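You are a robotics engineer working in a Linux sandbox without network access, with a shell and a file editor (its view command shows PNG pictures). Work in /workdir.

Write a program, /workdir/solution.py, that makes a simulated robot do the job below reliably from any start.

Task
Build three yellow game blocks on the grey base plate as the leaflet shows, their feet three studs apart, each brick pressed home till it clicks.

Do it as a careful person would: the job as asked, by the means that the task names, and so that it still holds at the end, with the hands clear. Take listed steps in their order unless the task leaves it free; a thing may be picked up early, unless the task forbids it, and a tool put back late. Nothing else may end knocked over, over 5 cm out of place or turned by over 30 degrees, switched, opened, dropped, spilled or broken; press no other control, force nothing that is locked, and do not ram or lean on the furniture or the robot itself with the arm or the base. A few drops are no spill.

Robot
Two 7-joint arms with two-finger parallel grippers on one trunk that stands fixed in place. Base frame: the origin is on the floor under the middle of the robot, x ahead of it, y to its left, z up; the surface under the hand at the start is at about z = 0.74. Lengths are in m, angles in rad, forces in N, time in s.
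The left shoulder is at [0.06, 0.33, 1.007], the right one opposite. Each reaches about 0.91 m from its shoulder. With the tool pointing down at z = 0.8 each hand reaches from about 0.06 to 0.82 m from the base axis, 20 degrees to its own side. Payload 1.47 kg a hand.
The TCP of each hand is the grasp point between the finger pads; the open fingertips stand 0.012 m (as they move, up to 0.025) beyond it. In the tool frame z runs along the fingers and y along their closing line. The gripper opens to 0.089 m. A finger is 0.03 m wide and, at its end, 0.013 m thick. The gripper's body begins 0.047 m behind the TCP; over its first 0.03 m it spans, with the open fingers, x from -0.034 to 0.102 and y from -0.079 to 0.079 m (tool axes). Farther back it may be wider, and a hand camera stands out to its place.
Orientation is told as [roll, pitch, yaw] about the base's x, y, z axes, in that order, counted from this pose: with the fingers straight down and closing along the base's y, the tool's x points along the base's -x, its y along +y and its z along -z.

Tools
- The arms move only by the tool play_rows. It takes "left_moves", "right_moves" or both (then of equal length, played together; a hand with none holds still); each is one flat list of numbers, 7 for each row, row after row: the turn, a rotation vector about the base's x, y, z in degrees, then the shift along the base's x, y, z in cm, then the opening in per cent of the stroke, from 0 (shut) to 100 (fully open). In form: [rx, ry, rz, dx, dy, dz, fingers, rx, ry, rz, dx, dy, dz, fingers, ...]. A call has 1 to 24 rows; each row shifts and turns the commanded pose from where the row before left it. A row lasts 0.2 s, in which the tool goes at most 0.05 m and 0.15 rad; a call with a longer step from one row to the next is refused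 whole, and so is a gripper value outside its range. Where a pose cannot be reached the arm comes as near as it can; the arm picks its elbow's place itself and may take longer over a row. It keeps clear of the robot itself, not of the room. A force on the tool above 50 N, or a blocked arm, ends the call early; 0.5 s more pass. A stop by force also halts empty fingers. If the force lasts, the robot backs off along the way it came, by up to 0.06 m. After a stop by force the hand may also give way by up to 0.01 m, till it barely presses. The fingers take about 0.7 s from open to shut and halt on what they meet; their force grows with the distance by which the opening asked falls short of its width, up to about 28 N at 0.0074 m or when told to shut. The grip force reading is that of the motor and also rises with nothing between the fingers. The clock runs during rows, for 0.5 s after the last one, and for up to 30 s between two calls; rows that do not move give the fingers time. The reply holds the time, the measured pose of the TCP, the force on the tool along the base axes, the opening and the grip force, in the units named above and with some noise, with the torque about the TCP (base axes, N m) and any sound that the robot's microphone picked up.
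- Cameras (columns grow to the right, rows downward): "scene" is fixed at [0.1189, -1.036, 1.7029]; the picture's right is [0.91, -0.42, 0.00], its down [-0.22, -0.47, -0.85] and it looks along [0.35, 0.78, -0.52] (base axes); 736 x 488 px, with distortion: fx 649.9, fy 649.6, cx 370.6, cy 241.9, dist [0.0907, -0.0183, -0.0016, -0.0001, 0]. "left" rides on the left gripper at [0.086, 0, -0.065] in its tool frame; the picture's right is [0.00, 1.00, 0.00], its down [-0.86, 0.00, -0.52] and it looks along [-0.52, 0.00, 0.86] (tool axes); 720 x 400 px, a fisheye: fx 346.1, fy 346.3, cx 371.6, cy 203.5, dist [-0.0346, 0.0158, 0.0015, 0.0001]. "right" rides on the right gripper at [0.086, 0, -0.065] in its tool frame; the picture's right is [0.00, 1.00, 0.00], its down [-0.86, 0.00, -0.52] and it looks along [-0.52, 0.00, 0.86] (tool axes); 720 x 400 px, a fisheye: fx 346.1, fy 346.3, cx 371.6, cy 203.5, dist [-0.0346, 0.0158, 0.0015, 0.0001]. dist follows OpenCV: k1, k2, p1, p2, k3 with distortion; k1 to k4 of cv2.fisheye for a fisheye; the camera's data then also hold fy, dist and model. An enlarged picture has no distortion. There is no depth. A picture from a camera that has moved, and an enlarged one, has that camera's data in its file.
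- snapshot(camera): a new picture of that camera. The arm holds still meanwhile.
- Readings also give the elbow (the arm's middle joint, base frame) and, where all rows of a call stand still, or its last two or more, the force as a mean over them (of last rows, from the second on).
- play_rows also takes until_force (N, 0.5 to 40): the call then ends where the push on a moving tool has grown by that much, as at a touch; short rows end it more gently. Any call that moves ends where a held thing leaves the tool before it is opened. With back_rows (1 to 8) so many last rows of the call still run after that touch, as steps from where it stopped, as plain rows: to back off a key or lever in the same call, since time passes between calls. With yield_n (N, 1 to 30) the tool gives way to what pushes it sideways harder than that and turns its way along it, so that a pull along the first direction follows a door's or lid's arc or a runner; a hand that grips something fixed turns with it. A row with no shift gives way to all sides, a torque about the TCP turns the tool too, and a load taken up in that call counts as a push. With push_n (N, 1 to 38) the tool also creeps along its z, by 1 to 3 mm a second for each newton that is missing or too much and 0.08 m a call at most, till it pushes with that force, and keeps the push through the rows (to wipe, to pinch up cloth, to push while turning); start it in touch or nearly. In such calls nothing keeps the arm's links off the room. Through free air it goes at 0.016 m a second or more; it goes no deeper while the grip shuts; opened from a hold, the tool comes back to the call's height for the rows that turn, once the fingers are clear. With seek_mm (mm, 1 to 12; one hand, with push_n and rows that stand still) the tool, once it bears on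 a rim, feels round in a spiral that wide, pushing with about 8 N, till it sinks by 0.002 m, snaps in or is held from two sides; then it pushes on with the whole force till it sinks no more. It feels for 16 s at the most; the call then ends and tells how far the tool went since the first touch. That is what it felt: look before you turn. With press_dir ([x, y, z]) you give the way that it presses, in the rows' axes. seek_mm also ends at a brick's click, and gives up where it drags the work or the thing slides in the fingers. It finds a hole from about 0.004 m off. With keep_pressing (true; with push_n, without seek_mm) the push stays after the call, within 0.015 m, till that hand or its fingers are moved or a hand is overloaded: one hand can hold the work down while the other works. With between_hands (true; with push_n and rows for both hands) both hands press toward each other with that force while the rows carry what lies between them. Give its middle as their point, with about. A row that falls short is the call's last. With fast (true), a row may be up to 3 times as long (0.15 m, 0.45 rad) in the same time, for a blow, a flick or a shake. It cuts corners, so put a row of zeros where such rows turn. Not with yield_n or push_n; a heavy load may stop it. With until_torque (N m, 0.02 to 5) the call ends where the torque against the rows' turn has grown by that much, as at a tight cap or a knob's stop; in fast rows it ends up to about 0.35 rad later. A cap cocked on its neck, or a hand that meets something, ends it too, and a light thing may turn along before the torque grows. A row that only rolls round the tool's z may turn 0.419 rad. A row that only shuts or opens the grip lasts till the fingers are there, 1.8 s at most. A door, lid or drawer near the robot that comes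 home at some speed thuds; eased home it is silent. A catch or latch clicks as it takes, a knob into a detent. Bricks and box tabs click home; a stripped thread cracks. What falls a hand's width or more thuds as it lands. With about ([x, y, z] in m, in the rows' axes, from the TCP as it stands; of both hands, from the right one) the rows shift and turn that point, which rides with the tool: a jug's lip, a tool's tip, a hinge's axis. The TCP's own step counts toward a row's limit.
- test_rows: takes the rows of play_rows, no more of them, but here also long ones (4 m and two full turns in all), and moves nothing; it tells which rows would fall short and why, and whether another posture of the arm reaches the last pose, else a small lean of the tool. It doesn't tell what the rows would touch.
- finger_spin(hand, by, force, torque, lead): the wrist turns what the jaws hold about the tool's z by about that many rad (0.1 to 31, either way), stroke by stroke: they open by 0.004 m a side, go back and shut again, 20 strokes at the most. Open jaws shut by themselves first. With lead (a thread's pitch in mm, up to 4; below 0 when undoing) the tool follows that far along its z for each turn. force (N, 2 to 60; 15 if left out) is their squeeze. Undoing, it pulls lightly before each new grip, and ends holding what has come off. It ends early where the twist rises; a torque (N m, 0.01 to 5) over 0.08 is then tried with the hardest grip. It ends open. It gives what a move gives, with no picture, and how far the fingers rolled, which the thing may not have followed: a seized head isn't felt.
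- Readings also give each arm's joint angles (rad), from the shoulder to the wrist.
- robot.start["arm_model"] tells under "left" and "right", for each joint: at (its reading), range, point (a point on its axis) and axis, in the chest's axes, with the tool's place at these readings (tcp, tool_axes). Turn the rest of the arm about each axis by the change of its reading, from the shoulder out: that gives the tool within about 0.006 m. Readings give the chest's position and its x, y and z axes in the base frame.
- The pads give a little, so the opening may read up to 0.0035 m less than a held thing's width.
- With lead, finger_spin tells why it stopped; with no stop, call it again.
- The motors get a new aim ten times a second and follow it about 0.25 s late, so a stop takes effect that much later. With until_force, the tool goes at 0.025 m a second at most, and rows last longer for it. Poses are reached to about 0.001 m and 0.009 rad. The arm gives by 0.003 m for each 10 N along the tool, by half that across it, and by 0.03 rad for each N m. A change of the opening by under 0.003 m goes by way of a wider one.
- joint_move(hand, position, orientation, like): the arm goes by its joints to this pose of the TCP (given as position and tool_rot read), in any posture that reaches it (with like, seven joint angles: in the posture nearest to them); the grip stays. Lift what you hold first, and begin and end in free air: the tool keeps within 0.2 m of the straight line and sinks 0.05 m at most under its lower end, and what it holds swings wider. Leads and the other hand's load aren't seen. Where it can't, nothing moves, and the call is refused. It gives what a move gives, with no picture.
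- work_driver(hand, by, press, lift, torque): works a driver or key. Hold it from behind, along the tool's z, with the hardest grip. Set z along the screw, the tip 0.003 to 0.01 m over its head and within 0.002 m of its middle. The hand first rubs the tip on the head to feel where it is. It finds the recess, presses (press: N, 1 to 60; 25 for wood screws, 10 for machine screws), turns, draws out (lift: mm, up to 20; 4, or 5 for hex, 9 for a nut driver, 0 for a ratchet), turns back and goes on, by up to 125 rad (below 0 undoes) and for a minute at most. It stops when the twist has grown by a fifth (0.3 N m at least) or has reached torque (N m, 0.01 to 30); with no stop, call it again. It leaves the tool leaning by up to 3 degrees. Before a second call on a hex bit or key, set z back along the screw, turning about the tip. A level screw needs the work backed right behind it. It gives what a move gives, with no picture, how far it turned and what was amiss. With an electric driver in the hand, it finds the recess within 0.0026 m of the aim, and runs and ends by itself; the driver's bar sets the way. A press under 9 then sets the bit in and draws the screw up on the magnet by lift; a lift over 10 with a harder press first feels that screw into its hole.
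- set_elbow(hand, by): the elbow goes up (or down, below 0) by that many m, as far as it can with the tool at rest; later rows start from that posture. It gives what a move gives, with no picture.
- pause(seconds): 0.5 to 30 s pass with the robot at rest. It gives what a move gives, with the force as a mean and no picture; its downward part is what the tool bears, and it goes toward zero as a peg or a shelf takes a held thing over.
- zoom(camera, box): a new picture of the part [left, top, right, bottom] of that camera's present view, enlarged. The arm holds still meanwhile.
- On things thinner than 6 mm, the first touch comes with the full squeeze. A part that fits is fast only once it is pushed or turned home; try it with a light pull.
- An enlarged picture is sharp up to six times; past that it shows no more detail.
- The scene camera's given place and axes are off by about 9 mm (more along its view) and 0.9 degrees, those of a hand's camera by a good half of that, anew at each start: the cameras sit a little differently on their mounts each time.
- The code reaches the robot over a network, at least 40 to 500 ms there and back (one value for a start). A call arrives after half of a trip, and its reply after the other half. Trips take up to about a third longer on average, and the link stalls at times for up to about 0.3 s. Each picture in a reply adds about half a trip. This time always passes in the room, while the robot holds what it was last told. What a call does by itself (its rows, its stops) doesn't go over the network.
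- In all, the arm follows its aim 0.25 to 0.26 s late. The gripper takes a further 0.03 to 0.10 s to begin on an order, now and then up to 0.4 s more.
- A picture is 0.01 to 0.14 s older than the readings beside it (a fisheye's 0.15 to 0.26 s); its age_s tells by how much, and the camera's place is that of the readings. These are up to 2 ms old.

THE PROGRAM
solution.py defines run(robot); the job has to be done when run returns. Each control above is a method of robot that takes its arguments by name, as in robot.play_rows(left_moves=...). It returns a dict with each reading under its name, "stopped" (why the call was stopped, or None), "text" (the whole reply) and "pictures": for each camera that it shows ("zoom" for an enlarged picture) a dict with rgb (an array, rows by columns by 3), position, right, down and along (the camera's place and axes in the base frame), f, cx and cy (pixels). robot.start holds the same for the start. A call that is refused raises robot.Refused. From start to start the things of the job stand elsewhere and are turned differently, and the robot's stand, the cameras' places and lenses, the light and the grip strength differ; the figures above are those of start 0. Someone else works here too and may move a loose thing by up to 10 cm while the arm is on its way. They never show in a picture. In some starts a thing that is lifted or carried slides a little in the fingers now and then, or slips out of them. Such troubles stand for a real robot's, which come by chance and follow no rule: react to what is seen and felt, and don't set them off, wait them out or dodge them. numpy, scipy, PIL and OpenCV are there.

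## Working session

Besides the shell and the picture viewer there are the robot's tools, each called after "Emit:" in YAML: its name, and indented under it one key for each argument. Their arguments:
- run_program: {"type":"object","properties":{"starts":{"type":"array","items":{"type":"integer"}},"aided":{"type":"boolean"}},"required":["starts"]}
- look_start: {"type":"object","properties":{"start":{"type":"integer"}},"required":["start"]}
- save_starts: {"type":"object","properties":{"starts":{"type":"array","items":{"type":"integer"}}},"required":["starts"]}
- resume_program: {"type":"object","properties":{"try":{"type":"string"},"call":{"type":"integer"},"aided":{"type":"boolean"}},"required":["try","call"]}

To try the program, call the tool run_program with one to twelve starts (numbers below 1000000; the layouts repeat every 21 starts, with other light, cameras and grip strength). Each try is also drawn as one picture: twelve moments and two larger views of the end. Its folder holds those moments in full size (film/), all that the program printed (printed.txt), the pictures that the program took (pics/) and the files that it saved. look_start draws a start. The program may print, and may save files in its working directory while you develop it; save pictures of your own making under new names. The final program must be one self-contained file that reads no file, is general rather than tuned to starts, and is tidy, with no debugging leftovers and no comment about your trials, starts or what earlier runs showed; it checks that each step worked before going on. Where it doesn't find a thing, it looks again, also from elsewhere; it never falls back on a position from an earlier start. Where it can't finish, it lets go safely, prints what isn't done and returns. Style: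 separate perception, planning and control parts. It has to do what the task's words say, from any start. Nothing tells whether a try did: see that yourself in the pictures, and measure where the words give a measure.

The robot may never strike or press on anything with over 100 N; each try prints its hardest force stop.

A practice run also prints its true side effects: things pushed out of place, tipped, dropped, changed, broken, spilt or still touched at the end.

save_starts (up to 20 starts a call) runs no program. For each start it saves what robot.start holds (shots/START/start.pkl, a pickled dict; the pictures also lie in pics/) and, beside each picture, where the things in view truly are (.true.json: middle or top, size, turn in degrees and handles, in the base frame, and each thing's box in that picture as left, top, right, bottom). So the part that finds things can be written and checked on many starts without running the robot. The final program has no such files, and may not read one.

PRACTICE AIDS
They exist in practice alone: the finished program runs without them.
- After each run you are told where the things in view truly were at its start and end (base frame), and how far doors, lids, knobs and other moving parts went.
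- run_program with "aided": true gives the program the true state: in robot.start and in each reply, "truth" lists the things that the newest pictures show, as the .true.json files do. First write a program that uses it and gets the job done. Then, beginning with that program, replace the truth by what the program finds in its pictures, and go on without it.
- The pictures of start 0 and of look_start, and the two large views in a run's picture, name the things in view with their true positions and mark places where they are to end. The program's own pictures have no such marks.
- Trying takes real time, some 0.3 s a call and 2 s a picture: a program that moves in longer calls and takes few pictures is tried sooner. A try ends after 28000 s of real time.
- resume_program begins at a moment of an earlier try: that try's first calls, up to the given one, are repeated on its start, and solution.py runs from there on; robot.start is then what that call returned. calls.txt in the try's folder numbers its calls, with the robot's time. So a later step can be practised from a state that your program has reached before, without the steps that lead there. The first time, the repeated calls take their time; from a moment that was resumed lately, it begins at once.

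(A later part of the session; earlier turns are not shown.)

```bash
cd /workdir/dev && cat f3a_room.py f3b_find.py
```

```text
# ============================================================================================
# Perception: the work area, the plate and the bricks
# ============================================================================================

@dataclass
class Border:
    """A straight border of the work area; inward is its unit normal in the table's plane."""
    point: np.ndarray
    inward: np.ndarray

    def depth(self, points):
        return (np.asarray(points)[..., :2] - self.point) @ self.inward


@dataclass
class Room:
    """The work area lies between the wall, the table's front edge, the leaflet and a parts board."""
    wall: Border
    front: Border
    leaflet: Border
    board: Border

    def depth(self, points):
        return np.min([b.depth(points) for b in (self.wall, self.front, self.leaflet, self.board)], axis=0)

    def raster(self, step, rim=0.0):
        low = (self.front.point[0] - rim, self.board.point[1] - rim)
        return Raster(low, (self.leaflet.point[0] + 0.03 + rim, self.wall.point[1] + rim), step)


class BorderFinder:
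    """Finds the straight lines at which the blue table top ends."""

    def __init__(self, views, table_z):
        self.raster = Raster((0.15, -0.3), (1.15, 0.85), 0.002)
        middle = (np.abs(self.raster.xy - (0.62, 0.25)) < (0.12, 0.18)).all(axis=-1)
        self.tops = []
        for view in views:
            colour = np.dstack([view.log[..., 2] - view.log[..., 0], 0.15 * view.log[..., 1]])
            values, seen = view.unroll(colour, self.raster.at(table_z), view.hidden(slack=0.005))
            if (seen & middle).sum() > 500:
                likeness = values[..., 0] - np.abs(values[..., 1] - np.median(values[seen & middle, 1]))
                self.tops.append(np.where(seen, likeness, np.nan).astype(np.float32))

    def border(self, inward, across, along, askew):
        """The line across which the table's colour begins over most of the stretch along, or None."""
        inward = np.array(inward, float)
        sideways, middle = np.abs(inward[::-1]), np.mean(along)
        offsets = np.arange(*across, 0.002)[:, None, None] * np.abs(inward) + middle * sideways
        stretch = np.arange(along[0] - middle, along[1] - middle, 0.005)[None, :, None]
        best, best_rise = None, 0.06
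        for angle in np.linspace(-askew, askew, 21) if self.tops else ():
            R = turn(UP * angle)[:2, :2]
            line, normal = offsets + stretch * (R @ sideways), R @ inward
            rises = np.concatenate([sum(np.sign(d) * sample(top, self.raster.pixels(line + d * normal)) / 2
                                        for d in (-0.006, -0.002, 0.002, 0.006)) for top in self.tops], axis=1)
            count = np.isfinite(rises).sum(axis=1)
            rise = np.sort(rises, axis=1)[np.arange(len(rises)), count // 4]
            rise = np.where(count > stretch.size // 4, rise, 0)
            if rise.max() > best_rise:
                best, best_rise = Border(offsets[rise.argmax(), 0], normal), rise.max()
        return best

    def corner(self):
        """The wall's side of the table and its front edge, or None."""
        wall = self.border((0, -1), (0.35, 0.8), (0.48, 0.82), 0.06)
        front = wall and self.border((1, 0), (0.2, 0.6), wall.point[1] - np.array([0.45, 0.02]), 0.06)
        return front and (wall, front)

    def room(self):
        corner = self.corner()
        if corner is None:
            return None
        left, near = corner[0].point[1], corner[1].point[0]
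        leaflet = self.border((-1, 0), (near + 0.25, near + 0.6), (left - 0.38, left - 0.06), 0.2)
        board = self.border((0, 1), (left - 0.58, left - 0.3), (near + 0.09, near + 0.35), 0.06)
        return leaflet and board and Room(*corner, leaflet, board)


class TopView:
    """One view unrolled on the work area: where it is yellow, and where it is grey and studded."""

    def __init__(self, scene, view, boxes=(), step=0.001):
        self.raster = scene.room.raster(step, rim=0.03)
        self.inside = scene.room.depth(self.raster.xy) > 0.003
        hidden = view.hidden(boxes, scene.slack)
        yellow = (view.log[..., 0] + view.log[..., 1]) / 2 - view.log[..., 2]
        features = np.dstack([yellow, view.log[..., 1]])
        low, seen_low = view.unroll(features, self.raster.at(scene.table_z + 0.002), hidden)
        high, seen_high = view.unroll(yellow, self.raster.at(scene.table_z + 0.008), hidden)
        self.seen = seen_low & seen_high & self.inside
        table = np.percentile(low[self.seen, 0], 15) if self.seen.any() else 0.0
        self.tint, self.brightness = low[..., 0] - table, low[..., 1]
        self.yellow = np.clip((np.minimum(low[..., 0], high) - table - 0.3) / 0.12, 0, 1) * self.seen

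    def plate_evidence(self):
        """Above zero where the plate may be, below zero on the bare table, zero where nothing tells."""
        step = self.raster.step
        detail = np.abs(self.brightness - cv2.GaussianBlur(self.brightness, (0, 0), 0.002 / step))
        studded = np.clip(cv2.GaussianBlur(detail, (0, 0), 0.003 / step) / 0.015 - 1, -1, 1)
        grey = np.clip((self.tint - 0.11) / 0.06, -1, 1)
        bricks = cv2.dilate((self.tint > 0.4).astype(np.uint8), np.ones((5, 5), np.uint8)) > 0
        return ((studded + grey) / 2 * (self.seen & ~bricks)).astype(np.float32)


def best_rectangle(raster, evidence, size, rim, yaws):
    """Where a rectangle best covers the evidence and its surroundings don't: a score up to 1, x, y, yaw."""
    best = (-np.inf,)
    for yaw in yaws:
        reach = np.hypot(*size[:2]) / 2 + 1.5 * rim
        inner = raster.rectangle(size, yaw, reach)
        ring = raster.rectangle(size + 2 * rim, yaw, reach) - inner
        scores = cv2.filter2D(evidence, -1, (inner - ring) / inner.sum(), borderType=cv2.BORDER_CONSTANT)
        row, column = np.unravel_index(scores.argmax(), scores.shape)
        best = max(best, (scores[row, column], raster.x[row], raster.y[column], yaw))
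    return best


class BrickFinder:
    """Finds the loose bricks in one view."""

    GOOD = 0.5

    def __init__(self, scene, view, boxes=()):
        self.scene, self.view = scene, view
        self.boxes = [*scene.built_boxes(0.002), *boxes]
        self.top = TopView(scene, view, self.boxes)

    def guesses(self):
        """Rough poses of whatever is yellow, taken for bricks that stand upright."""
        raster, yellow = self.top.raster, self.top.yellow
        count, labels, stats, _ = cv2.connectedComponentsWithStats((yellow > 0.5).astype(np.uint8))
        for label in range(1, count):
            column, row, columns, rows, area = stats[label]
            window = np.s_[max(0, row - 20):row + rows + 20, max(0, column - 20):column + columns + 20]
            blob, part = (labels[window] == label).astype(np.float32), raster.part(window)
            while area > 90:
                _, x, y, yaw = best_rectangle(part, blob, BRICK, 0.002, np.arange(0, np.pi, np.pi / 18))
                guess = flat_pose(x, y, self.scene.table_z, yaw)
                covered = BRICK_SHAPE.box(guess).distance(part.at(self.scene.table_z + 0.005)) < 0.006
                if blob[covered].sum() <= 90:
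                    break
                blob[covered] = 0
                area = blob.sum()
                yield guess

    def refine(self, guess):
        """The pose of an upright brick near guess, and how well it fits."""
        outline = Outline(self.view, guess, [(BRICK_SHAPE, np.eye(4))], self.boxes)
        if len(outline) < 40:
            return guess, 0.0
        blur = float(np.clip(round(0.0005 * self.view.scale(guess[:3, 3]), 1), 0.7, 1.5))
        brick = best_shift(outline, guess, 0.003, 0.00075, np.radians([-8, -4, 0, 4, 8]), round(blur))
        outline = Outline(self.view, brick, [(BRICK_SHAPE, np.eye(4))], self.boxes)
        brick = fit_pose([outline], brick, ON_THE_TABLE, (3, 2, 2))
        return brick, outline.quality(brick)

    def sees_all_of(self, brick):
        corners = BRICK_SHAPE.box(brick, 0.002).corners()
        return self.view.shows(corners, [box.moved(np.eye(4), 0.001) for box in self.boxes]).all()
```

```bash
cd /workdir/dev && cat f3c_plate.py f3d_scene.py f4a_kin.py
```

```text
class PlateFinder:
    """Finds the plate, with what is built on it, in one view."""

    GOOD = 0.22

    def __init__(self, scene, view, boxes=()):
        self.scene, self.view = scene, view
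        self.boxes = boxes

    @staticmethod
    def search(scene, views):
        """The rough pose of the plate anywhere in the views, or None."""
        tops = [TopView(scene, view, step=0.002) for view in views]
        evidence = sum(top.plate_evidence() for top in tops) / np.maximum(1, sum(1 * top.seen for top in tops))
        score, x, y, yaw = best_rectangle(tops[0].raster, evidence.astype(np.float32), PLATE, 0.008,
                                          np.arange(0, np.pi, np.pi / 60))
        return flat_pose(x, y, scene.table_z, yaw) if score > 0.2 else None

    def outline(self, plate):
        return Outline(self.view, plate, self.scene.parts(), self.boxes)

    def on_the_studs(self, guess, heights):
        """The pose near guess at which the studs match, give or take whole studs."""
        outline = self.outline(guess)
        blur = max(1, round(0.0005 * self.view.scale(guess[:3, 3])))
        sight = (self.view.eye - guess[:3, 3]) / (self.view.eye - guess[:3, 3])[2]
        poses = [best_shift(outline, pose(height * sight) @ guess, PITCH / 2, 0.0008,
                            np.radians(np.arange(-3, 3.1, 0.75)), blur) for height in heights]
        return max(poses, key=lambda T: outline.scores(T, T[None], blur)[0])

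    def counted(self, plate):
        """The pose moved by whole studs to where the plate's ends and the bricks on it match too."""
        for _ in range(6):
            outline = self.outline(plate)
            typical = max(self.GOOD, np.percentile(outline.agreement(plate), 60))
            poses = [plate @ pose((u * PITCH, v * PITCH, 0))
                     for u, v in ((0, 0), (1, 0), (-1, 0), (0, 1), (0, -1), (2, 0), (-2, 0))]
            gains = [(outline.agreement(T) - typical / 2) @ self.view.shows(apply(T, outline.points), self.boxes)
                     for T in poses]
            if max(gains) < gains[0] + 6 * typical:
                break
            plate = poses[np.argmax(gains)]
        return plate

    def track(self, plate, spread=ON_THE_TABLE):
        """The pose fitted to the edges near plate, and how well it fits."""
        outline = self.outline(plate)
        if len(outline) < 150:
            return plate, 0.0
        plate = fit_pose([outline], plate, spread, (4, 3, 2, 2))
        return plate, outline.quality(plate)

    def find(self, guess, calibrated=True):
        """The pose of the plate within some millimetres of guess, or None."""
        if len(self.outline(guess)) < 150:
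            return None
        spread = ON_THE_TABLE if calibrated else ANYHOW
        plate = self.on_the_studs(guess, [0.0] if calibrated else np.arange(-0.012, 0.013, 0.003))
        plate, quality = self.track(self.counted(self.track(plate, spread)[0]), spread)
        return plate if quality > self.GOOD else None


def calibrate(sightings, table_z):
    """The camera's mount, the table's height, the plate's pose and the largest misfit in metres.

    sightings are views from several sides, each with the plate's pose as fitted freely to it alone.
    """
    grid = np.array([(u, v, PLATE[2]) for u in np.linspace(-0.075, 0.075, 7) for v in (-0.02, 0.02)])
    marks = [grid[view.shows(apply(plate, grid))] for view, plate in sightings]
    pixels = [view.project(apply(plate, points)) for (view, plate), points in zip(sightings, marks)]
    first = sightings[0][1]
    spread = np.array([0.004] * 3 + [0.01] * 3 + [0.02, 0.02, 0.002, 0.1])

    def unpack(x):
        return NOMINAL_MOUNT @ small_pose(x[:6]), flat_pose(*(x[6:] + (*first[:2, 3], table_z, yaw_of(first))))

    def misfits(x):
        mount, plate = unpack(x)
        return np.concatenate([(view.lens.project(apply(inverse(view.tool @ mount) @ plate, points)) - uv).ravel()
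                               / view.scale(plate[:3, 3]) for (view, _), points, uv in zip(sightings, marks, pixels)])

    x = least_squares(lambda v: np.append(misfits(v * spread) / 0.0002, v), np.zeros(10)).x * spread
    mount, plate = unpack(x)
    return mount, plate, np.abs(misfits(x)).max()


class Scene:
    """What is known of the table: the room, the plate, the bricks built on it and the loose ones."""

    def __init__(self):
        self.table_z = NOMINAL_TABLE_Z
        self.slack = 0.006          # how far the camera may misplace things
        self.room = None
        self.plate = None
        self.built = []
        self.loose = []

    def parts(self):
        return [(PLATE_SHAPE, np.eye(4)), *((BRICK_SHAPE, slot) for slot in self.built)]

    def built_boxes(self, grow=0.0):
        return [BRICK_SHAPE.box(self.plate @ slot, grow, studs=True) for slot in self.built]

    def loose_boxes(self, grow=0.0, but=None):
        return [BRICK_SHAPE.box(brick, grow, studs=True) for brick in self.loose if brick is not but]

    def is_upright(self, brick):
        """Whether a brick stands on the table with its studs up."""
        return brick[2, 2] > 0.998 and abs(brick[2, 3] - self.table_z) < 0.001


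# ============================================================================================
# Planning
# ============================================================================================

class Kinematics:
    """The left arm's chain of joints.  Its swivel is the elbow's angle from upright, away from the wall."""

    JOINT_STIFFNESS = np.array([1300, 1300, 870, 870, 870, 700, 700.0])         # N m / rad
    TOOL_GIVE = np.array([0.00015, 0.00015, 0.0003])                            # m / N
    LIMIT_MARGINS = np.array([[0.2, 0.2, 0.2, 0.65, 0.2, 0.2, 0.2], [-0.2, -0.2, -0.2, -0.1, -0.2, -0.2, -0.2]]).T
    HOME = np.array([0.95, 0.8, -0.9, 1.9, 0.8, 0.9, 0.0])
    UNFOLDING = np.array([0.05, 0.05, 0.85, 1.9, 0.05, 1.2, 1.8])     # the elbow comes over the shoulder here
    SWIVEL = 0.6

    def __init__(self, start):
        model = start["arm_model"]["left"]
        chest = pose(start["chest position"], np.array(start["chest axes"]).T)
        self.rest, self.limits = np.array(model["at"]), np.array(model["range"]) + self.LIMIT_MARGINS
        self.points = apply(chest, model["point"])
        self.axes = np.array(model["axis"]) @ chest[:3, :3].T
        self.axes /= np.linalg.norm(self.axes, axis=1, keepdims=True)
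        self.tool = chest @ pose(model["tcp"], np.array(model["tool_axes"]).T)

    def chain(self, joints):
        """The tool's pose, and a point on each joint's axis and that axis."""
        T, points, axes = np.eye(4), [], []
        for point, axis, angle in zip(self.points, self.axes, joints - self.rest):
            points.append(T[:3, :3] @ point + T[:3, 3])
            axes.append(T[:3, :3] @ axis)
            R = turn(axis * angle)
            T = T @ pose(point - R @ point, R)
        return T @ self.tool, np.array(points), np.array(axes)

    @staticmethod
    def jacobian(points, axes, at):
        return np.vstack([np.cross(axes, at - points).T, axes.T])

    @staticmethod
    def swivel(points):
        shoulder, elbow, wrist = points[[1, 3, 5]]
        inward = unit(np.cross(wrist - shoulder, UP))
        upward = unit(np.cross(inward, wrist - shoulder))
        return np.arctan2((elbow - shoulder) @ inward, (elbow - shoulder) @ upward)

    def approach(self, goal, joints, swivel=None):
        """The joint angles at goal, or None.  Without a swivel they change as little as they can."""
        joints = np.array(joints, float)
        for _ in range(12):
            tool, points, axes = self.chain(joints)
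            error, J = step_between(tool, goal), self.jacobian(points, axes, tool[:3, 3])
            if swivel is not None:
                line = unit(points[5] - points[1])
                sweep = np.cross(line, points[3] - points[1])
                error = np.append(error, wrap(swivel - self.swivel(points)) * (sweep @ sweep))
                J = np.vstack([J, sweep @ self.jacobian(points, axes, points[3])[:3] * (np.arange(7) < 3)])
            if np.abs(error).max() < 0.0005:
                return joints
            step = J.T @ np.linalg.solve(J @ J.T + 1e-5 * np.eye(len(J)), error)
            joints += step * min(1, 0.5 / np.abs(step).max())
        return None

    def posture(self, goal, swivel=SWIVEL):
        """The joint angles at goal with that swivel, or None if they come near their limits."""
        seed = self.HOME.copy()
        seed[6] += wrap(yaw_of(goal) - yaw_of(self.chain(seed)[0]))
        joints = self.approach(goal, seed, swivel)
        if joints is None:
            return None
        joints[6] = wrap(joints[6])
        return joints if self.within_limits(joints) else None

    def within_limits(self, joints, slack=0.0):
        return ((joints > self.limits[:, 0] - slack) & (joints < self.limits[:, 1] + slack)).all()

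    def housings(self, joints):
        """Middles and radii of balls round the parts of the elbow and the wrist that stand out."""
        _, points, axes = self.chain(joints)
        elbow, wrist, flange = points[[3, 5, 6]]
        forearm = wrist + axes[4] * ((elbow - wrist) @ axes[4])
        return (np.array([elbow + 0.09 * axes[3], forearm + 0.085 * axes[3], wrist + 0.06 * axes[5],
                          wrist + 0.055 * axes[5] + 0.08 * axes[4], flange + 0.11 * axes[6]]),
                np.array([0.065, 0.06, 0.055, 0.045, 0.05]))

    def give(self, joints, contact):
        """How far the tool is shifted and turned (six values) by each newton that pushes up at contact."""
        tool, points, axes = self.chain(joints)
        torques = self.jacobian(points, axes, contact)[2]
        give = self.jacobian(points, axes, tool[:3, 3]) @ (torques / self.JOINT_STIFFNESS)
        give[:3] += tool[:3, :3] @ (self.TOOL_GIVE * tool[2, :3])
        return give
```

```bash
cd /workdir/dev && cat f4b_plan.py f5_ctl.py
```

```text
@dataclass
class Grasp:
    """A way to take a brick: the tool's pose, the opening on the way down, and the width gripped."""
    brick: np.ndarray
    tool: np.ndarray
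    opening: float
    span: float
    cost: float

    @property
    def held(self):
        return inverse(self.tool) @ self.brick


class Planner:
    """Chooses tool poses and routes that keep the hand off the room and the things on the table."""

    WALL_MARGIN = 0.002
    LEAFLET_MARGIN = 0.012
    LEAFLET_SLOPE = 0.25
    BOARD_HEIGHT = 0.045
    TIP_HEIGHT = 0.0025         # of the fingertips over the underside of the brick that they hold
    SIDE_OFFSET = 0.0105        # of a brick from the middle of the pads, to set it beside another
    LOOK_HEIGHT = 0.045
    RELEASE_OPENING = 0.040

    def __init__(self, kinematics, scene):
        self.kinematics = kinematics
        self.scene = scene
        self._skins = {}

    # ---- clearances

    def skin(self, width):
        """Points on the surface of the hand, in the tool frame."""
        key = round(width, 3)
        if key not in self._skins:
            fingers = finger_boxes(key)
            self._skins[key] = np.concatenate([*(box.skin(0.0035) for box in fingers[:2]),
                                               *(box.skin(0.006) for box in fingers[2:4]),
                                               *(box.skin(0.012) for box in (*fingers[4:], *BODY_BOXES))])
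        return self._skins[key]

    def room_gaps(self, points):
        """How far the points stay from the wall and from the leaflet, less the margins."""
        room, height = self.scene.room, points[:, 2] - self.scene.table_z
        return (room.wall.depth(points).min() - self.WALL_MARGIN,
                (room.leaflet.depth(points) + self.LEAFLET_SLOPE * height).min() - self.LEAFLET_MARGIN)

    def obstacles(self, but=None, loose=True):
        scene = self.scene
        boxes = scene.loose_boxes(0.0025, but) if loose else []
        if scene.plate is not None:
            boxes += [PLATE_SHAPE.box(scene.plate, 0.001, studs=True), *scene.built_boxes(0.0008)]
        return boxes

    def is_clear(self, tool, width, obstacles):
        points = apply(tool, self.skin(width))
        height = points[:, 2] - self.scene.table_z
        if height.min() < 0.001 or min(self.room_gaps(points)) < 0:
            return False
        if self.scene.room.board.depth(points[height < self.BOARD_HEIGHT]).min(initial=1) < 0.003:
            return False
        low = points[height < 0.05]
        if len(low) == 0:
            return True
        first, last = low.min(axis=0), low.max(axis=0)
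        for box in obstacles:
            reach = np.abs(box.frame[:3, :3]) @ box.half
            if (box.centre + reach > first).all() and (box.centre - reach < last).all():
                if box.distance(low).min() < 0:
                    return False
        return True

    def arm_is_clear(self, joints):
        middles, radii = self.kinematics.housings(joints)
        return (self.scene.room.wall.depth(middles) > radii).all()

    def reaches(self, tool):
        """Whether the arm reaches the pose with its wrist and elbow clear of the wall."""
        joints = self.kinematics.posture(tool)
        return joints is not None and self.arm_is_clear(joints)

    def travel_level(self):
        """The height that the hand and its load keep above on their way."""
        tops = [box.corners()[:, 2].max() for box in self.obstacles()]
        return max([self.scene.table_z + 0.018, *tops]) + 0.012

    def raised(self, tool, width, least=0.0):
        """The pose straight above tool from which the hand can travel."""
        lowest = apply(tool, self.skin(width))[:, 2].min() - self.TIP_HEIGHT
        return lifted(tool, max(least, self.travel_level() - lowest))

    def pushed_clear(self, tool, width, slack=0.0):
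        """The pose moved as little as needed to clear the wall and the leaflet, and to travel."""
        room, tool = self.scene.room, self.raised(tool, width)
        for border, gap in zip((room.wall, room.leaflet), self.room_gaps(apply(tool, self.skin(width)))):
            tool[:2, 3] += border.inward * max(0, slack - gap)
        return tool

    # ---- routes

    def path(self, start, goal, roll, width, detour):
        """Tool poses from start up to the travel level and across to goal; the wrist turns by about roll.

        detour (0 to 1) draws the path toward the middle of the arm's range.
        """
        middle = np.array([0.55, self.scene.room.wall.point[1] - 0.25, self.scene.table_z + 0.14])
        swing = wrap(yaw_of(goal) - yaw_of(start))
        swing += 2 * np.pi * np.round((roll - swing) / (2 * np.pi))
        top = self.raised(start, width)
        first, last = (turn(-UP * yaw_of(T)) @ T[:3, :3] for T in (start, goal))
        tilt = rotvec_of(last @ first.T)
        length = apart(top, goal) + 0.1 * (abs(swing) + np.linalg.norm(tilt)) + 0.3 * detour
        poses = [start, top]
        for s in np.linspace(0, 1, 2 + int(length / 0.02))[1:-1]:
            straight = (1 - s) * top[:3, 3] + s * goal[:3, 3]
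            T = pose(straight + detour * np.sin(np.pi * s) * (middle - straight),
                     turn(UP * (yaw_of(start) + s * swing)) @ turn(s * tilt) @ first)
            poses.append(self.pushed_clear(T, width, min(0.04, 0.5 * length * min(s, 1 - s))))
        return [*poses, goal]

    def postures_along(self, poses, joints):
        """The joint angles that the arm takes by itself along the poses, as far as they are safe."""
        postures = [joints]
        for T in poses[1:]:
            joints = self.kinematics.approach(T, joints)
            if joints is None or not self.kinematics.within_limits(joints, 0.1):
                break
            if not self.arm_is_clear(joints) and apart(T, poses[0]) > 0.06:
                break
            postures.append(joints)
        return postures

    def route(self, start, joints, goal, width, below=None):
        """The legs of a way to goal, each a list of poses with the posture to take first, or None.

        The elbow drifts as the hand turns, so it may have to be swung back on the way.
        below is a pose that the hand is to sink to afterwards.
        """
        final = self.kinematics.posture(goal)
        if final is None:
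            return None
        for detour in (0.0, 0.3, 0.8):
            poses = self.path(start, goal, final[6] - joints[6], width, detour)
            whole = poses if below is None else [*poses, below]
            forward = self.postures_along(whole, joints)
            if len(forward) == len(whole) and self.arm_is_clear(forward[-1]):
                if abs(Kinematics.swivel(self.kinematics.chain(forward[-1])[1]) - Kinematics.SWIVEL) < 0.25:
                    return [(None, poses)]
            backward = self.postures_along(poses[::-1], final)
            shared = range(max(1, len(poses) - len(backward)), min(len(forward), len(poses)))
            if shared:
                k = shared[len(shared) // 2]
                stop = self.pushed_clear(lifted(poses[k], 0.015), width, 0.025)
                return [(None, [*poses[:k + 1], stop]), (backward[len(poses) - 1 - k], [stop, *poses[k:]])]
        return None

    def survey_poses(self, shift=0.0):
        """Poses from which the camera looks down on the right, middle and left part of the work area."""
        wall, front = self.scene.room.wall, self.scene.room.front
        return [tool_pose((min(0.58, front.point[0] + 0.2) + shift, wall.point[1] - inside, self.scene.table_z + 0.19),
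                          -np.pi / 2, np.radians(20)) for inside in (0.45, 0.29, 0.125)]

    def viewpoint(self, point, yaw, lean, distance=0.16):
        """A pose near the given turn and lean from which the camera sees point, or None."""
        spot = NOMINAL_MOUNT[:3, 3] + distance * np.array([-0.5, 0, 0.866])
        for swing, more in sorted(itertools.product(np.arange(-1.5, 1.6, 0.5), (0, 0.25, -0.25, 0.5)),
                                  key=lambda c: abs(c[0]) + 1.5 * abs(c[1])):
            R = tool_pose((0, 0, 0), yaw + swing, lean + more)[:3, :3]
            wanted = pose(point - R @ spot, R)
            tool = self.pushed_clear(wanted, STROKE, 0.01)
            if np.hypot(*(tool - wanted)[:2, 3]) < 0.3 * distance and self.reaches(tool):
                return tool
        return None


# ============================================================================================
# Control
# ============================================================================================

class Setback(Exception):
    """A step did not work out; the job looks again and carries on."""


class Arm:
    """The left arm, its gripper and its camera."""

    ROW_SHIFT, ROW_TURN, ROWS_PER_CALL = 0.045, 0.14, 24
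    STILL = np.zeros(6)

    def __init__(self, robot):
        self.robot = robot
        self.mount = NOMINAL_MOUNT
        self.lens = Lens(robot.start["pictures"]["left"])
        self.opening = STROKE
        self.bias = np.zeros(3)
        self._read(robot.start)

    def _read(self, reply):
        rotation = Rotation.from_euler("xyz", reply["left_tool_rot"]).as_matrix() @ TOOL_DOWN
        self.reading = pose(reply["left_position"], rotation)
        self.joints = np.array(reply["left_joint angles"])
        self.width = reply["left_width"]
        self.grip_force = reply["left_gripper_force"]
        self.force = np.array(reply.get("left_mean force", reply["left_contact_force"]))
        self.stopped = reply["stopped"]
        self.clicked = any(line.startswith("heard") and "click" in line for line in reply["text"].split("\n"))

    @property
    def tool(self):
        """The tool's pose as the camera's data would give it; the readings are a little off that."""
        return pose(self.bias) @ self.reading

    # ---- pictures

    def look(self):
        """A picture with the camera's whole field."""
        return self._view(self.robot.snapshot(camera="left")["pictures"]["left"])

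    def zoom(self, points, least=0.3):
        """An enlarged picture that holds the points; least is its smallest half angle."""
        uv = self.lens.project(apply(inverse(self.tool @ self.mount), points))
        focal, centre, size = self.lens.focal[0], self.lens.centre, self.lens.size
        half = np.clip(np.ptp(uv, axis=0).max() / 2, least * focal, size[1] / 2 - 1)
        middle = np.clip((uv.min(axis=0) + uv.max(axis=0)) / 2,
                         (centre[0] - 0.8 * focal + half, half), (centre[0] + 0.8 * focal - half, size[1] - half))
        box = [int(v) for v in (*(middle - half), *(middle + half))]
        return self._view(self.robot.zoom(camera="left", box=box)["pictures"]["zoom"])

    def _view(self, picture):
        view = View(picture, self.mount, self.width)
        self.bias = view.tool[:3, 3] - self.reading[:3, 3]
        return view

    # ---- moves

    def play(self, steps, openings=None, **options):
        """Play steps (shift and rotation vector); openings may give each its own opening."""
        openings = [self.opening] * len(steps) if openings is None else openings
        rows = [[*np.degrees(step[3:]), *(100 * step[:3]), min(100, 100 * opening / STROKE)]
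                for step, opening in zip(steps, openings)]
        self.opening = openings[-1]
        for first in range(0, len(rows), self.ROWS_PER_CALL):
            moves = [float(v) for row in rows[first:first + self.ROWS_PER_CALL] for v in row]
            self._read(self.robot.play_rows(left_moves=moves, **options))
            if self.stopped:
                break

    def follow(self, poses, opening=None):
        """Go through the poses at speed, easing in and out; the opening changes once under way."""
        steps = np.array([step_between(A, B) for A, B in zip(poses, poses[1:])])
        effort = np.maximum(np.linalg.norm(steps[:, :3], axis=1) / self.ROW_SHIFT,
                            np.linalg.norm(steps[:, 3:], axis=1) / self.ROW_TURN) + 1e-9
        passed = np.concatenate([[0], np.cumsum(effort)])
        count = int(np.ceil(passed[-1]))
        marks = np.array([0, *(np.arange(count) + 0.5) / count, 1]) * passed[-1]
        stops = []
        for mark in marks:
            k = min(np.searchsorted(passed, mark, side="right") - 1, len(steps) - 1)
            part = steps[k] * (mark - passed[k]) / effort[k]
            stops.append(pose(poses[k][:3, 3] + part[:3], turn(part[3:]) @ poses[k][:3, :3]))
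        rows = [*(step_between(A, B) for A, B in zip(stops, stops[1:])), self.STILL]
        openings = [self.opening if opening is None or k < 3 else opening for k in range(len(rows) + 1)]
        self.play([*rows, self.STILL], openings)
        if self.stopped:
            raise Setback(self.stopped)

    def feel_to(self, goal, force):
        """Go slowly to goal; True if a touch of that force ended the move."""
        step = step_between(self.tool, goal)
        count = 1 + int(max(np.linalg.norm(step[:3]) / self.ROW_SHIFT, np.linalg.norm(step[3:]) / self.ROW_TURN))
        self.play([step / count] * count, until_force=force)
        return bool(self.stopped)

    def rise(self, height, still=0):
        count = 1 + int(abs(height) / 0.02)
        self.play([np.array([0, 0, height / count, 0, 0, 0])] * count + [self.STILL] * still)

    def settle_at(self, goal, posture=None):
        """Go to goal by the joints, which is the arm's finest way, and end near the posture."""
        posture = self.joints if posture is None else posture
        angles = Rotation.from_matrix(goal[:3, :3] @ TOOL_DOWN.T).as_euler("xyz")
        self._read(self.robot.joint_move(hand="left", position=[float(v) for v in goal[:3, 3] - self.bias],
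                                         orientation=[float(v) for v in angles],
                                         like=[float(v) for v in posture]))
        if self.stopped:
            raise Setback(self.stopped)

    def set_opening(self, opening):
        self.play([self.STILL], [opening])

    def wait(self):
        self._read(self.robot.pause(seconds=0.5))


def park_right_arm(robot):
    """Take the right hand out of the left one's way."""
    shift = np.array([0.40, -0.38, 1.05]) - robot.start["right_position"]
    count = 1 + int(np.linalg.norm(shift) / 0.04)
    robot.play_rows(right_moves=[0, 0, 0, *(float(v) for v in 100 * shift / count), 100] * count)
```

```bash
cd /workdir/dev && cat x_survey.py buildx.sh lib.py; cat t_cal2.py
```

```text
def run(robot):
    robot=_Rec(robot)
    try:
        arm=Arm(robot); scene=Scene(); kin=Kinematics(robot.start); plan=Planner(kin,scene)
        v=View(robot.start['pictures']['left'],NOMINAL_MOUNT,STROKE)
        wall,front=BorderFinder([v],0.74).corner()
        park_right_arm(robot)
        scene.room=Room(wall,front,Border(front.point+(0.38,0),np.array([-1.,0])),Border(wall.point-(0,0.44),np.array([0,1.])))
        arm.settle_at(kin.chain(kin.UNFOLDING)[0],kin.UNFOLDING)
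        if WRIST:
            for q in ([0.5,0.35,0,1.5,1.57,0.0,1.5],[0.5,0.35,0,1.5,-1.57,0.0,1.5]):
                arm.settle_at(kin.chain(np.array(q))[0],q); robot.snapshot(camera='scene')
        T=plan.survey_poses()[0]; arm.settle_at(T,kin.posture(T))
        def go(T,opening=None):
            legs=plan.route(arm.tool,arm.joints,T,STROKE)
            for posture,poses in legs:
                if posture is not None: arm.settle_at(poses[0],posture)
                arm.follow(poses,opening)

        views=[arm.look()]
        for T in plan.survey_poses()[1:]:
            go(T); views.append(arm.look())
        scene.room=BorderFinder(views,0.74).room()
        P=[t for t in robot.start['truth']+robot.truth if t['name']=='grey base plate'][-1]; c=np.array(P['centre'])
        for yaw,lean in ((-100,-15),(-140,20),(-180,-15),(-220,25),(-260,-15),(-280,15)):
            T=plan.viewpoint(c,np.radians(yaw),np.radians(lean),0.19)
            if T is None: print('none'); continue
            go(T)
            arm.zoom(c+np.array([[-.07,-.07,0],[.07,.07,0],[-.07,.07,0],[.07,-.07,0]]))
        B=[t for t in robot.start['truth'] if 'brick' in t['name']]
        for t in B[:4]:
            c=np.array(t['centre']); T=plan.viewpoint(c,yaw_of(arm.tool),0)
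            if T is None: print('none',c); continue
            go(T,0.042); arm.zoom(c+np.array([[-.05,-.05,0],[.05,.05,0],[-.05,.05,0],[.05,-.05,0]]))
    finally: robot.dump()
WRIST=False
#!/bin/bash
cd /workdir; cat dev/f[0-9]*.py dev/harness.py "$@" > solution.py
import os,sys,pickle,json,time
sys.path.insert(0,'/workdir/dev')
import util
_src=''.join(open('/workdir/dev/'+f).read() for f in sorted(os.listdir('/workdir/dev')) if f[0]=='f' and f[1].isdigit() and f.endswith('.py'))
open('/tmp/_all.py','w').write(_src)
exec(compile(_src,'/tmp/_all.py','exec'))
np.set_printoptions(precision=3,suppress=True,linewidth=160)
def start(s): return pickle.load(open(f'/workdir/shots/{s}/start.pkl','rb'))
def truth(s):
    out={}
    for c in ('left','right','scene'):
        for t in json.load(open(f'/workdir/shots/{s}/pics/000_{c}.true.json'))['things']: out[tuple(t['centre'])]=t
    return list(out.values())
import glob
def run_pics(d):
    """list of (call index, name, picture dict with rgb, reply)"""
    log=pickle.load(open(f'/workdir/runs/{d}/log.pkl','rb'))
    files=[f for f in sorted(glob.glob(f'/workdir/runs/{d}/pics/*.png')) if not os.path.basename(f).startswith('000_')]
    out=[]; k=0; last=log[0][2]
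    for i,(n,kw,r) in enumerate(log[1:],1):
        if 'left_width' in r: last=r
        for name,p in r['pictures'].items():
            if k>=len(files): break
            f=files[k]; k+=1
            if name=='scene': continue
            p=dict(p); p['rgb']=cv2.imread(f)[...,::-1].copy(); out.append((i,name,p,{**last,**r}))
    return log,out
def run_views(d,mount=None):
    log,pics=run_pics(d)
    return log,[View(p,NOMINAL_MOUNT if mount is None else mount,r['left_width']) for i,n,p,r in pics]
def true_pose(t):
    shape=PLATE if 'plate' in t['name'] else BRICK
    return flat_pose(t['centre'][0],t['centre'][1],0.7398,np.radians(t['yaw']))
SURVEYS=['020_start17']+[f'021_start{s}' for s in (4,6,11,12,14,15,16)]
from lib import *
cal={}
for d in SURVEYS:
    log,views=run_views(d); scene=Scene(); scene.room=BorderFinder(views[:3],0.74).room()
    if len(views)<5: continue
    P=true_pose([t for t in log[0][2]['truth'] if 'plate' in t['name']][0])
    t0=time.time(); guess=PlateFinder.search(scene,views[:3]); S=[]; Q=[]
    for v in views[3:9]:
        v.mount=mount if S else NOMINAL_MOUNT
        f=PlateFinder(scene,v); p=f.find(guess,False)
        if p is None: Q.append(None); continue
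        Q.append(round(float(f.outline(p).quality(p)),2)); S.append((v,p))
        mount,guess,err=calibrate(S,0.74); Q.append('%.2f'%(err*1000))
    D=inverse(NOMINAL_MOUNT)@mount; cal[d]=(mount,guess)
    print(d,Q,'\n   mount',D[:3,3]*1000,np.degrees(rotvec_of(D)),'plate',(guess-P)[:3,3]*1000,np.degrees(wrap(yaw_of(guess)-yaw_of(P),np.pi)).round(2),'t %.1f'%(time.time()-t0))
pickle.dump(cal,open('cal.pkl','wb'))
```

```bash
cd /workdir/dev && cat exp_lib.py harness.py fake.py t_held.py; ls ../runs ../shots
```

```text
M7=np.array([[-0.008743, -0.855051, -0.518471, 0.084462], [0.99996, -0.008494, -0.002854, -0.000242], [-0.001963, -0.518475, 0.855091, -0.063807], [0.0, 0.0, 0.0, 1.0]])
np.set_printoptions(precision=2,suppress=True,linewidth=150)
class X(Arm):
    def view(s,box=(230,110,510,390),tag=''):
        p=s.zoom(list(box),tag); v=View(p,M7,s.r['left_width']); s.v=v
        s.bias=v.tool[:3,3]-s.p; s.truth=s.log[-1][3]; return v
    def to(s,T,**k):
        return s.go(T[:3,3]-getattr(s,'bias',0),T[:3,:3],**k)
def fitflat(v,T,parts,reach=0.003,boxes=()):
    o=Outline(v,T,parts,boxes); T=best_shift(o,T,reach,0.0007,np.radians([-2,-1,0,1,2]),2.0)
    o=Outline(v,T,parts,boxes); x=fit_edges([o],lambda x,o:T@small_pose(x),[.003,.003,.0001,1e-4,1e-4,.03]); T=T@small_pose(x)
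    return T,o.agreement(T).mean()
def fitheld(v,H):
    T=v.tool@H; parts=[(BRICK_SHAPE,np.eye(4))]
    o=Outline(v,T,parts); T=best_shift(o,T,0.003,0.0005,[0],2.0)
    o=Outline(v,T,parts); x=fit_edges([o],lambda x,o:T@small_pose(x),[.003,.003,.002,.05,.03,.03],(8,5,3,2,2)); T=T@small_pose(x)
    return inverse(v.tool)@T,o.agreement(T).mean()
def fmt(T): return str(T[:3,3]*1000)+str(np.degrees(rotvec_of(T)))
def held_nominal(off,z=0.0275):
    return pose((off,0,z),np.array([[0,1.,0],[1,0,0],[0,0,-1]]))
def toolfor(B,H,near):
    c=[B@flat_pose(0,0,0,a)@inverse(H) for a in (0,np.pi)]
    return min(c,key=lambda T:np.linalg.norm(rotvec_of(T[:3,:3]@near.T)))
BP=[(BRICK_SHAPE,np.eye(4))]
def pick(a,c,yaw,off=0.0):
    B=flat_pose(*c,0.74,np.radians(yaw)); H=held_nominal(off)
    T=toolfor(B,H,toolR(-180)); a.to(lifted(T,0.06)); a.to(lifted(T,0.025),grip=50,still=3); v=a.view()
    B,q=fitflat(v,B,BP); T=toolfor(B,H,a.R); a.to(T,step=0.01); a.say('down')
    a.rows(np.zeros(3),[0,0,0],1,grip=0); a.say('shut'); v=a.view(); print('H on table',fmt(inverse(H)@fitheld(v,H)[0]),'pred',fmt(inverse(H)@inverse(v.tool)@B))
    a.rows(np.zeros(3),[0,0,0.03],3); v=a.view(); H2,q=fitheld(v,H); print('H lifted',fmt(inverse(H)@H2),q); return H2
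PP=[(PLATE_SHAPE,np.eye(4))]
def measure(a,P,slot,yaws=(-180,-100,-260)):
    vs=[]
    for y in yaws:
        a.to(pose((P@slot)[:3,3]+[0,0,0.05],toolR(y)),grip=100,still=3); vs.append(a.view())
    B=P@slot; bx=[BRICK_SHAPE.box(B,0.002,True)]
    P,q=fitflat(vs[0],P,PP,boxes=bx); oo=[Outline(v,P,PP,bx) for v in vs]; x=fit_edges(oo,lambda x,o:P@small_pose(x),[.003]*3+[.03]*3); P=P@small_pose(x)
    B=P@slot; oo=[Outline(v,B,BP) for v in vs]; x=fit_edges(oo,lambda x,o:B@small_pose(x),[.003]*3+[.05]*3,(8,6,4,3,2,2))
    print('measured rel',fmt(small_pose(x)),[round(float(o.agreement(B@small_pose(x)).mean()),2) for o in oo],'P',fmt(P))
    print([(t['centre'],t['foot_top_z']) for t in a.truth if t['centre'][2]!=0.746]); return P
def jm(a,T):
    p=T[:3,3]-a.bias; rpy=Rot.from_matrix(T[:3,:3]@R0.T).as_euler('xyz')
    a.take(a.robot.joint_move(hand='left',position=[float(x) for x in p],orientation=[float(x) for x in rpy],like=a.r['left_joint angles']))
def fitz(v,B,z):
    B=B.copy(); B[2,3]=z; o=Outline(v,B,BP); x=fit_edges([o],lambda x,o:B@small_pose(x),[.003,.003,1e-5,.01,.01,.03],(8,5,3,2,2)); return B@small_pose(x)
def plate(v,P,H,parts=PP):
    bx=[BRICK_SHAPE.box(v.tool@H,0.001,True)]; o=Outline(v,P,parts,bx); x=fit_edges([o],lambda x,o:P@small_pose(x),[.003,.003,1e-5,1e-5,1e-5,.03],(8,5,3,2,2)); return P@small_pose(x)
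def sounds(a):
    known=('t:','chest','left joints','right joints','right_','left_position','left_tool_rot','left_contact_force','left_ft_torque','left_width','left_gripper_force','left_joint','left_elbow','left_mean','stopped','left_still')
    return [l for l in a.r['text'].split('\n') if not l.startswith(known)]
def fitz(v,B,z):
    B=B.copy(); B[2,3]=z; o=Outline(v,B,BP); x=fit_edges([o],lambda x,o:B@small_pose(x),[.003,.003,1e-5,1e-4,1e-4,.03],(8,5,3,2,2)); return B@small_pose(x)
def level(B): return flat_pose(*B[:3,3],yaw_of(B))
def mf(a): return np.array(a.r.get('left_mean force',a.r['left_contact_force']))
def outward(p):
    d=np.array([p[0]-0.06,p[1]-0.33,0]); return d/np.linalg.norm(d)
def trial(a,P,c,yaw,slot,off,dyaw=0,near=-270):
    H=held_nominal(0); B=flat_pose(*c,0.7398,np.radians(yaw))
    T=toolfor(B,H,toolR(-180)); a.to(lifted(T,0.06),grip=50); a.to(lifted(T,0.025),still=3); v=a.view()
    B,q=fitflat(v,B,BP); T=toolfor(B,H,a.R); a.to(T,step=0.01)
    a.rows(np.zeros(3),[0,0,0],1,grip=0); a.rows(np.zeros(3),[0,0,0],1); v=a.view()
    B=fitz(v,level(v.tool@H),0.7398); H=inverse(v.tool)@B
    a.rows(np.zeros(3),[0,0,0.04],3)
    S=min([slot@flat_pose(0,0,0,k) for k in (0,np.pi)],key=lambda S:np.linalg.norm(rotvec_of((P@S@inverse(H))[:3,:3]@toolR(near).T)))
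    G=S@flat_pose(*off,0,dyaw); T=P@G@inverse(H); a.to(lifted(T,0.04)); a.to(lifted(T,0.005),still=2)
    v=a.view(); P=plate(v,P,H); fix=np.zeros(3)
    for k in range(8):
        T=pose(fix)@P@G@inverse(H); jm(a,lifted(T,0.0045))
        a.rows(np.zeros(3),[0,0,-0.0024],1,still=3,yield_n=30)
        v=a.view(); P=plate(v,P,H); B=fitz(v,v.tool@H,(v.tool@H)[2,3]); e=inverse(P@G)@B
        if np.abs(e[:2,3]).max()<0.00015 and abs(yaw_of(e))<0.005: break
        fix[:2]-=0.4*(B-P@G)[:2,3]
    print('aligned after',k,fmt(inverse(P@S)@B),mf(a))
    z0=a.p.copy(); step=-0.0007*outward(a.p)-0.0018*UP
    for i in range(6):
        a.rows(np.zeros(3),step,1,still=3,yield_n=30); v=a.view(); B=fitz(v,v.tool@H,(v.tool@H)[2,3]); P=plate(v,P,H)
        print('   ',np.round((a.p-z0)*1000,1),mf(a),sounds(a),fmt(inverse(P@S)@B))
        if mf(a)[2]>11: break
    a.rows(np.zeros(3),-step*i,2,still=1,yield_n=30); a.rows(np.zeros(3),[0,0,0],1,grip=50); a.rows(np.zeros(3),[0,0,0.02],2,still=1)
    R=a.R.copy(); P=measure(a,P,S,(-180,-260))
    T=lifted(pose((P@S)[:3,3],level(T)[:3,:3]@np.diag([1.,-1,-1])),0.0113+0.0243)
    a.to(lifted(T,0.02),grip=0); a.to(lifted(T,0.004),still=2); a.view(); jm(a,lifted(T,0.002))
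    a.rows(np.zeros(3),[0,0,0],10,push_n=38,press_dir=[float(x) for x in step/np.linalg.norm(step)]); a.say('press')
    a.rows(np.zeros(3),[0,0,0],2); a.say('after')
    a.rows(np.zeros(3),-step*20,4); a.say('up')
    return measure(a,P,S,(-180,-260))


# ---------------- dev harness
import pickle as _pk, time as _time
class _Rec:
    def __init__(s, robot):
        s._r = robot; s.start = robot.start; s.Refused = robot.Refused; s.log = [('start', {}, robot.start)]; s.truth = robot.start.get('truth'); s.t = robot.start.get('t', 0)
    def __getattr__(s, name):
        f = getattr(s._r, name)
        def g(**k):
            r = f(**k)
            if r.get('truth') is not None and r.get('pictures'): s.truth = r['truth']
            s.t = r.get('t', s.t)
            c = dict(r); c['pictures'] = {n: {**p, 'rgb': cv2.imencode('.png', p['rgb'], [cv2.IMWRITE_PNG_COMPRESSION, 1])[1].tobytes() if s.keep else None} for n, p in (r.get('pictures') or {}).items()}
            s.log.append((name, k, c)); return r
        return g
    keep = False
    def dump(s): _pk.dump(s.log, open('log.pkl', 'wb'))
"""kinematic dry run of the planner parts"""
from lib import *
for s in range(20):
    st=start(s); kin=Kinematics(st); scene=Scene(); plan=Planner(kin,scene)
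    wall,front=BorderFinder([View(st['pictures']['left'],NOMINAL_MOUNT,STROKE)],0.74).corner()
    scene.room=Room(wall,front,Border(front.point+(0.42,0),np.array([-1.,0])),Border(wall.point-(0,0.46),np.array([0,1.])))
    T0=plan.survey_poses()[0]; q=kin.posture(T0); out=[]; t0=time.time()
    def go(T):
        global T0,q
        if T is None: out.append('N'); return
        legs=plan.route(T0,q,T,STROKE)
        if legs is None: out.append('X'); return
        for posture,poses in legs:
            if posture is not None: q=posture
            for P in poses: q=kin.approach(P,q)
        T0=T; out.append(str(len(legs)))
    for T in plan.survey_poses()[1:]: go(T)
    c=np.array([t for t in truth(s) if 'plate' in t['name']][0]['centre'])
    for yaw,lean in ((-100,-15),(-140,20),(-180,-15),(-220,25),(-260,-15),(-280,15)): go(plan.viewpoint(c,np.radians(yaw),np.radians(lean),0.19))
    for t in truth(s):
        if 'brick' in t['name']: go(plan.viewpoint(np.array(t['centre']),np.radians(np.random.uniform(-340,-20)),0))
    print(s,''.join(out),round(time.time()-t0,1))
import sys,time; sys.path.insert(0,'dev')
from util import *
exec(''.join(open('dev/'+f).read() for f in ('ctl0.py','p_geom.py','p_view.py','exp_lib.py')))
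def crop(o,T,half=110,k=4):
    uv=o.pixels(T)[0]; c=uv.mean(0).astype(int); x0,y0=max(0,c[0]-half),max(0,c[1]-int(half*.75))
    im=cv2.resize(o.view.rgb[y0:y0+int(half*1.5),x0:x0+2*half].clip(0,255).astype(np.uint8),None,fx=k,fy=k,interpolation=cv2.INTER_CUBIC); im=cv2.convertScaleAbs(im,alpha=1.3)
    for p in (uv-(x0,y0)+0.5)*k-0.5: cv2.circle(im,(int(round(p[0])),int(round(p[1]))),1,(0,0,255),-1)
    return im
if __name__=='__main__':
    L=pickle.load(open('runs/007_start7/log.pkl','rb'))
    ims=[]
    H0=held_nominal(0)
    for t,p,r,tr in L[2:]:
        v=View(p,M7,r['left_width']); H,q=fitheld(v,H0); print(fmt(inverse(H0)@H),q,p['f'])
        T=v.tool@H; o=Outline(v,T,BP); ims.append(crop(o,T,130,3))
    save('pics/v.png',montage([ims[0],ims[1],ims[4],ims[5]],2))
../runs:
002_start0
003_start1
004_start1
005_start7
006_start8
007_start7
008_start7
009_start7
010_start7
011_start7
012_start7
013_start7
014_start7
015_start7
016_start0
017_start1
017_start2
018_start11
018_start12
018_start14
018_start15
018_start16
018_start17
018_start18
018_start2
018_start4
018_start5
018_start6
018_start9
019_start0
020_start17
021_start11
021_start12
021_start14
021_start15
021_start16
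021_start4
021_start6

../shots:
0
1
10
11
12
13
14
15
16
17
18
19
2
3
4
5
6
7
8
9
```

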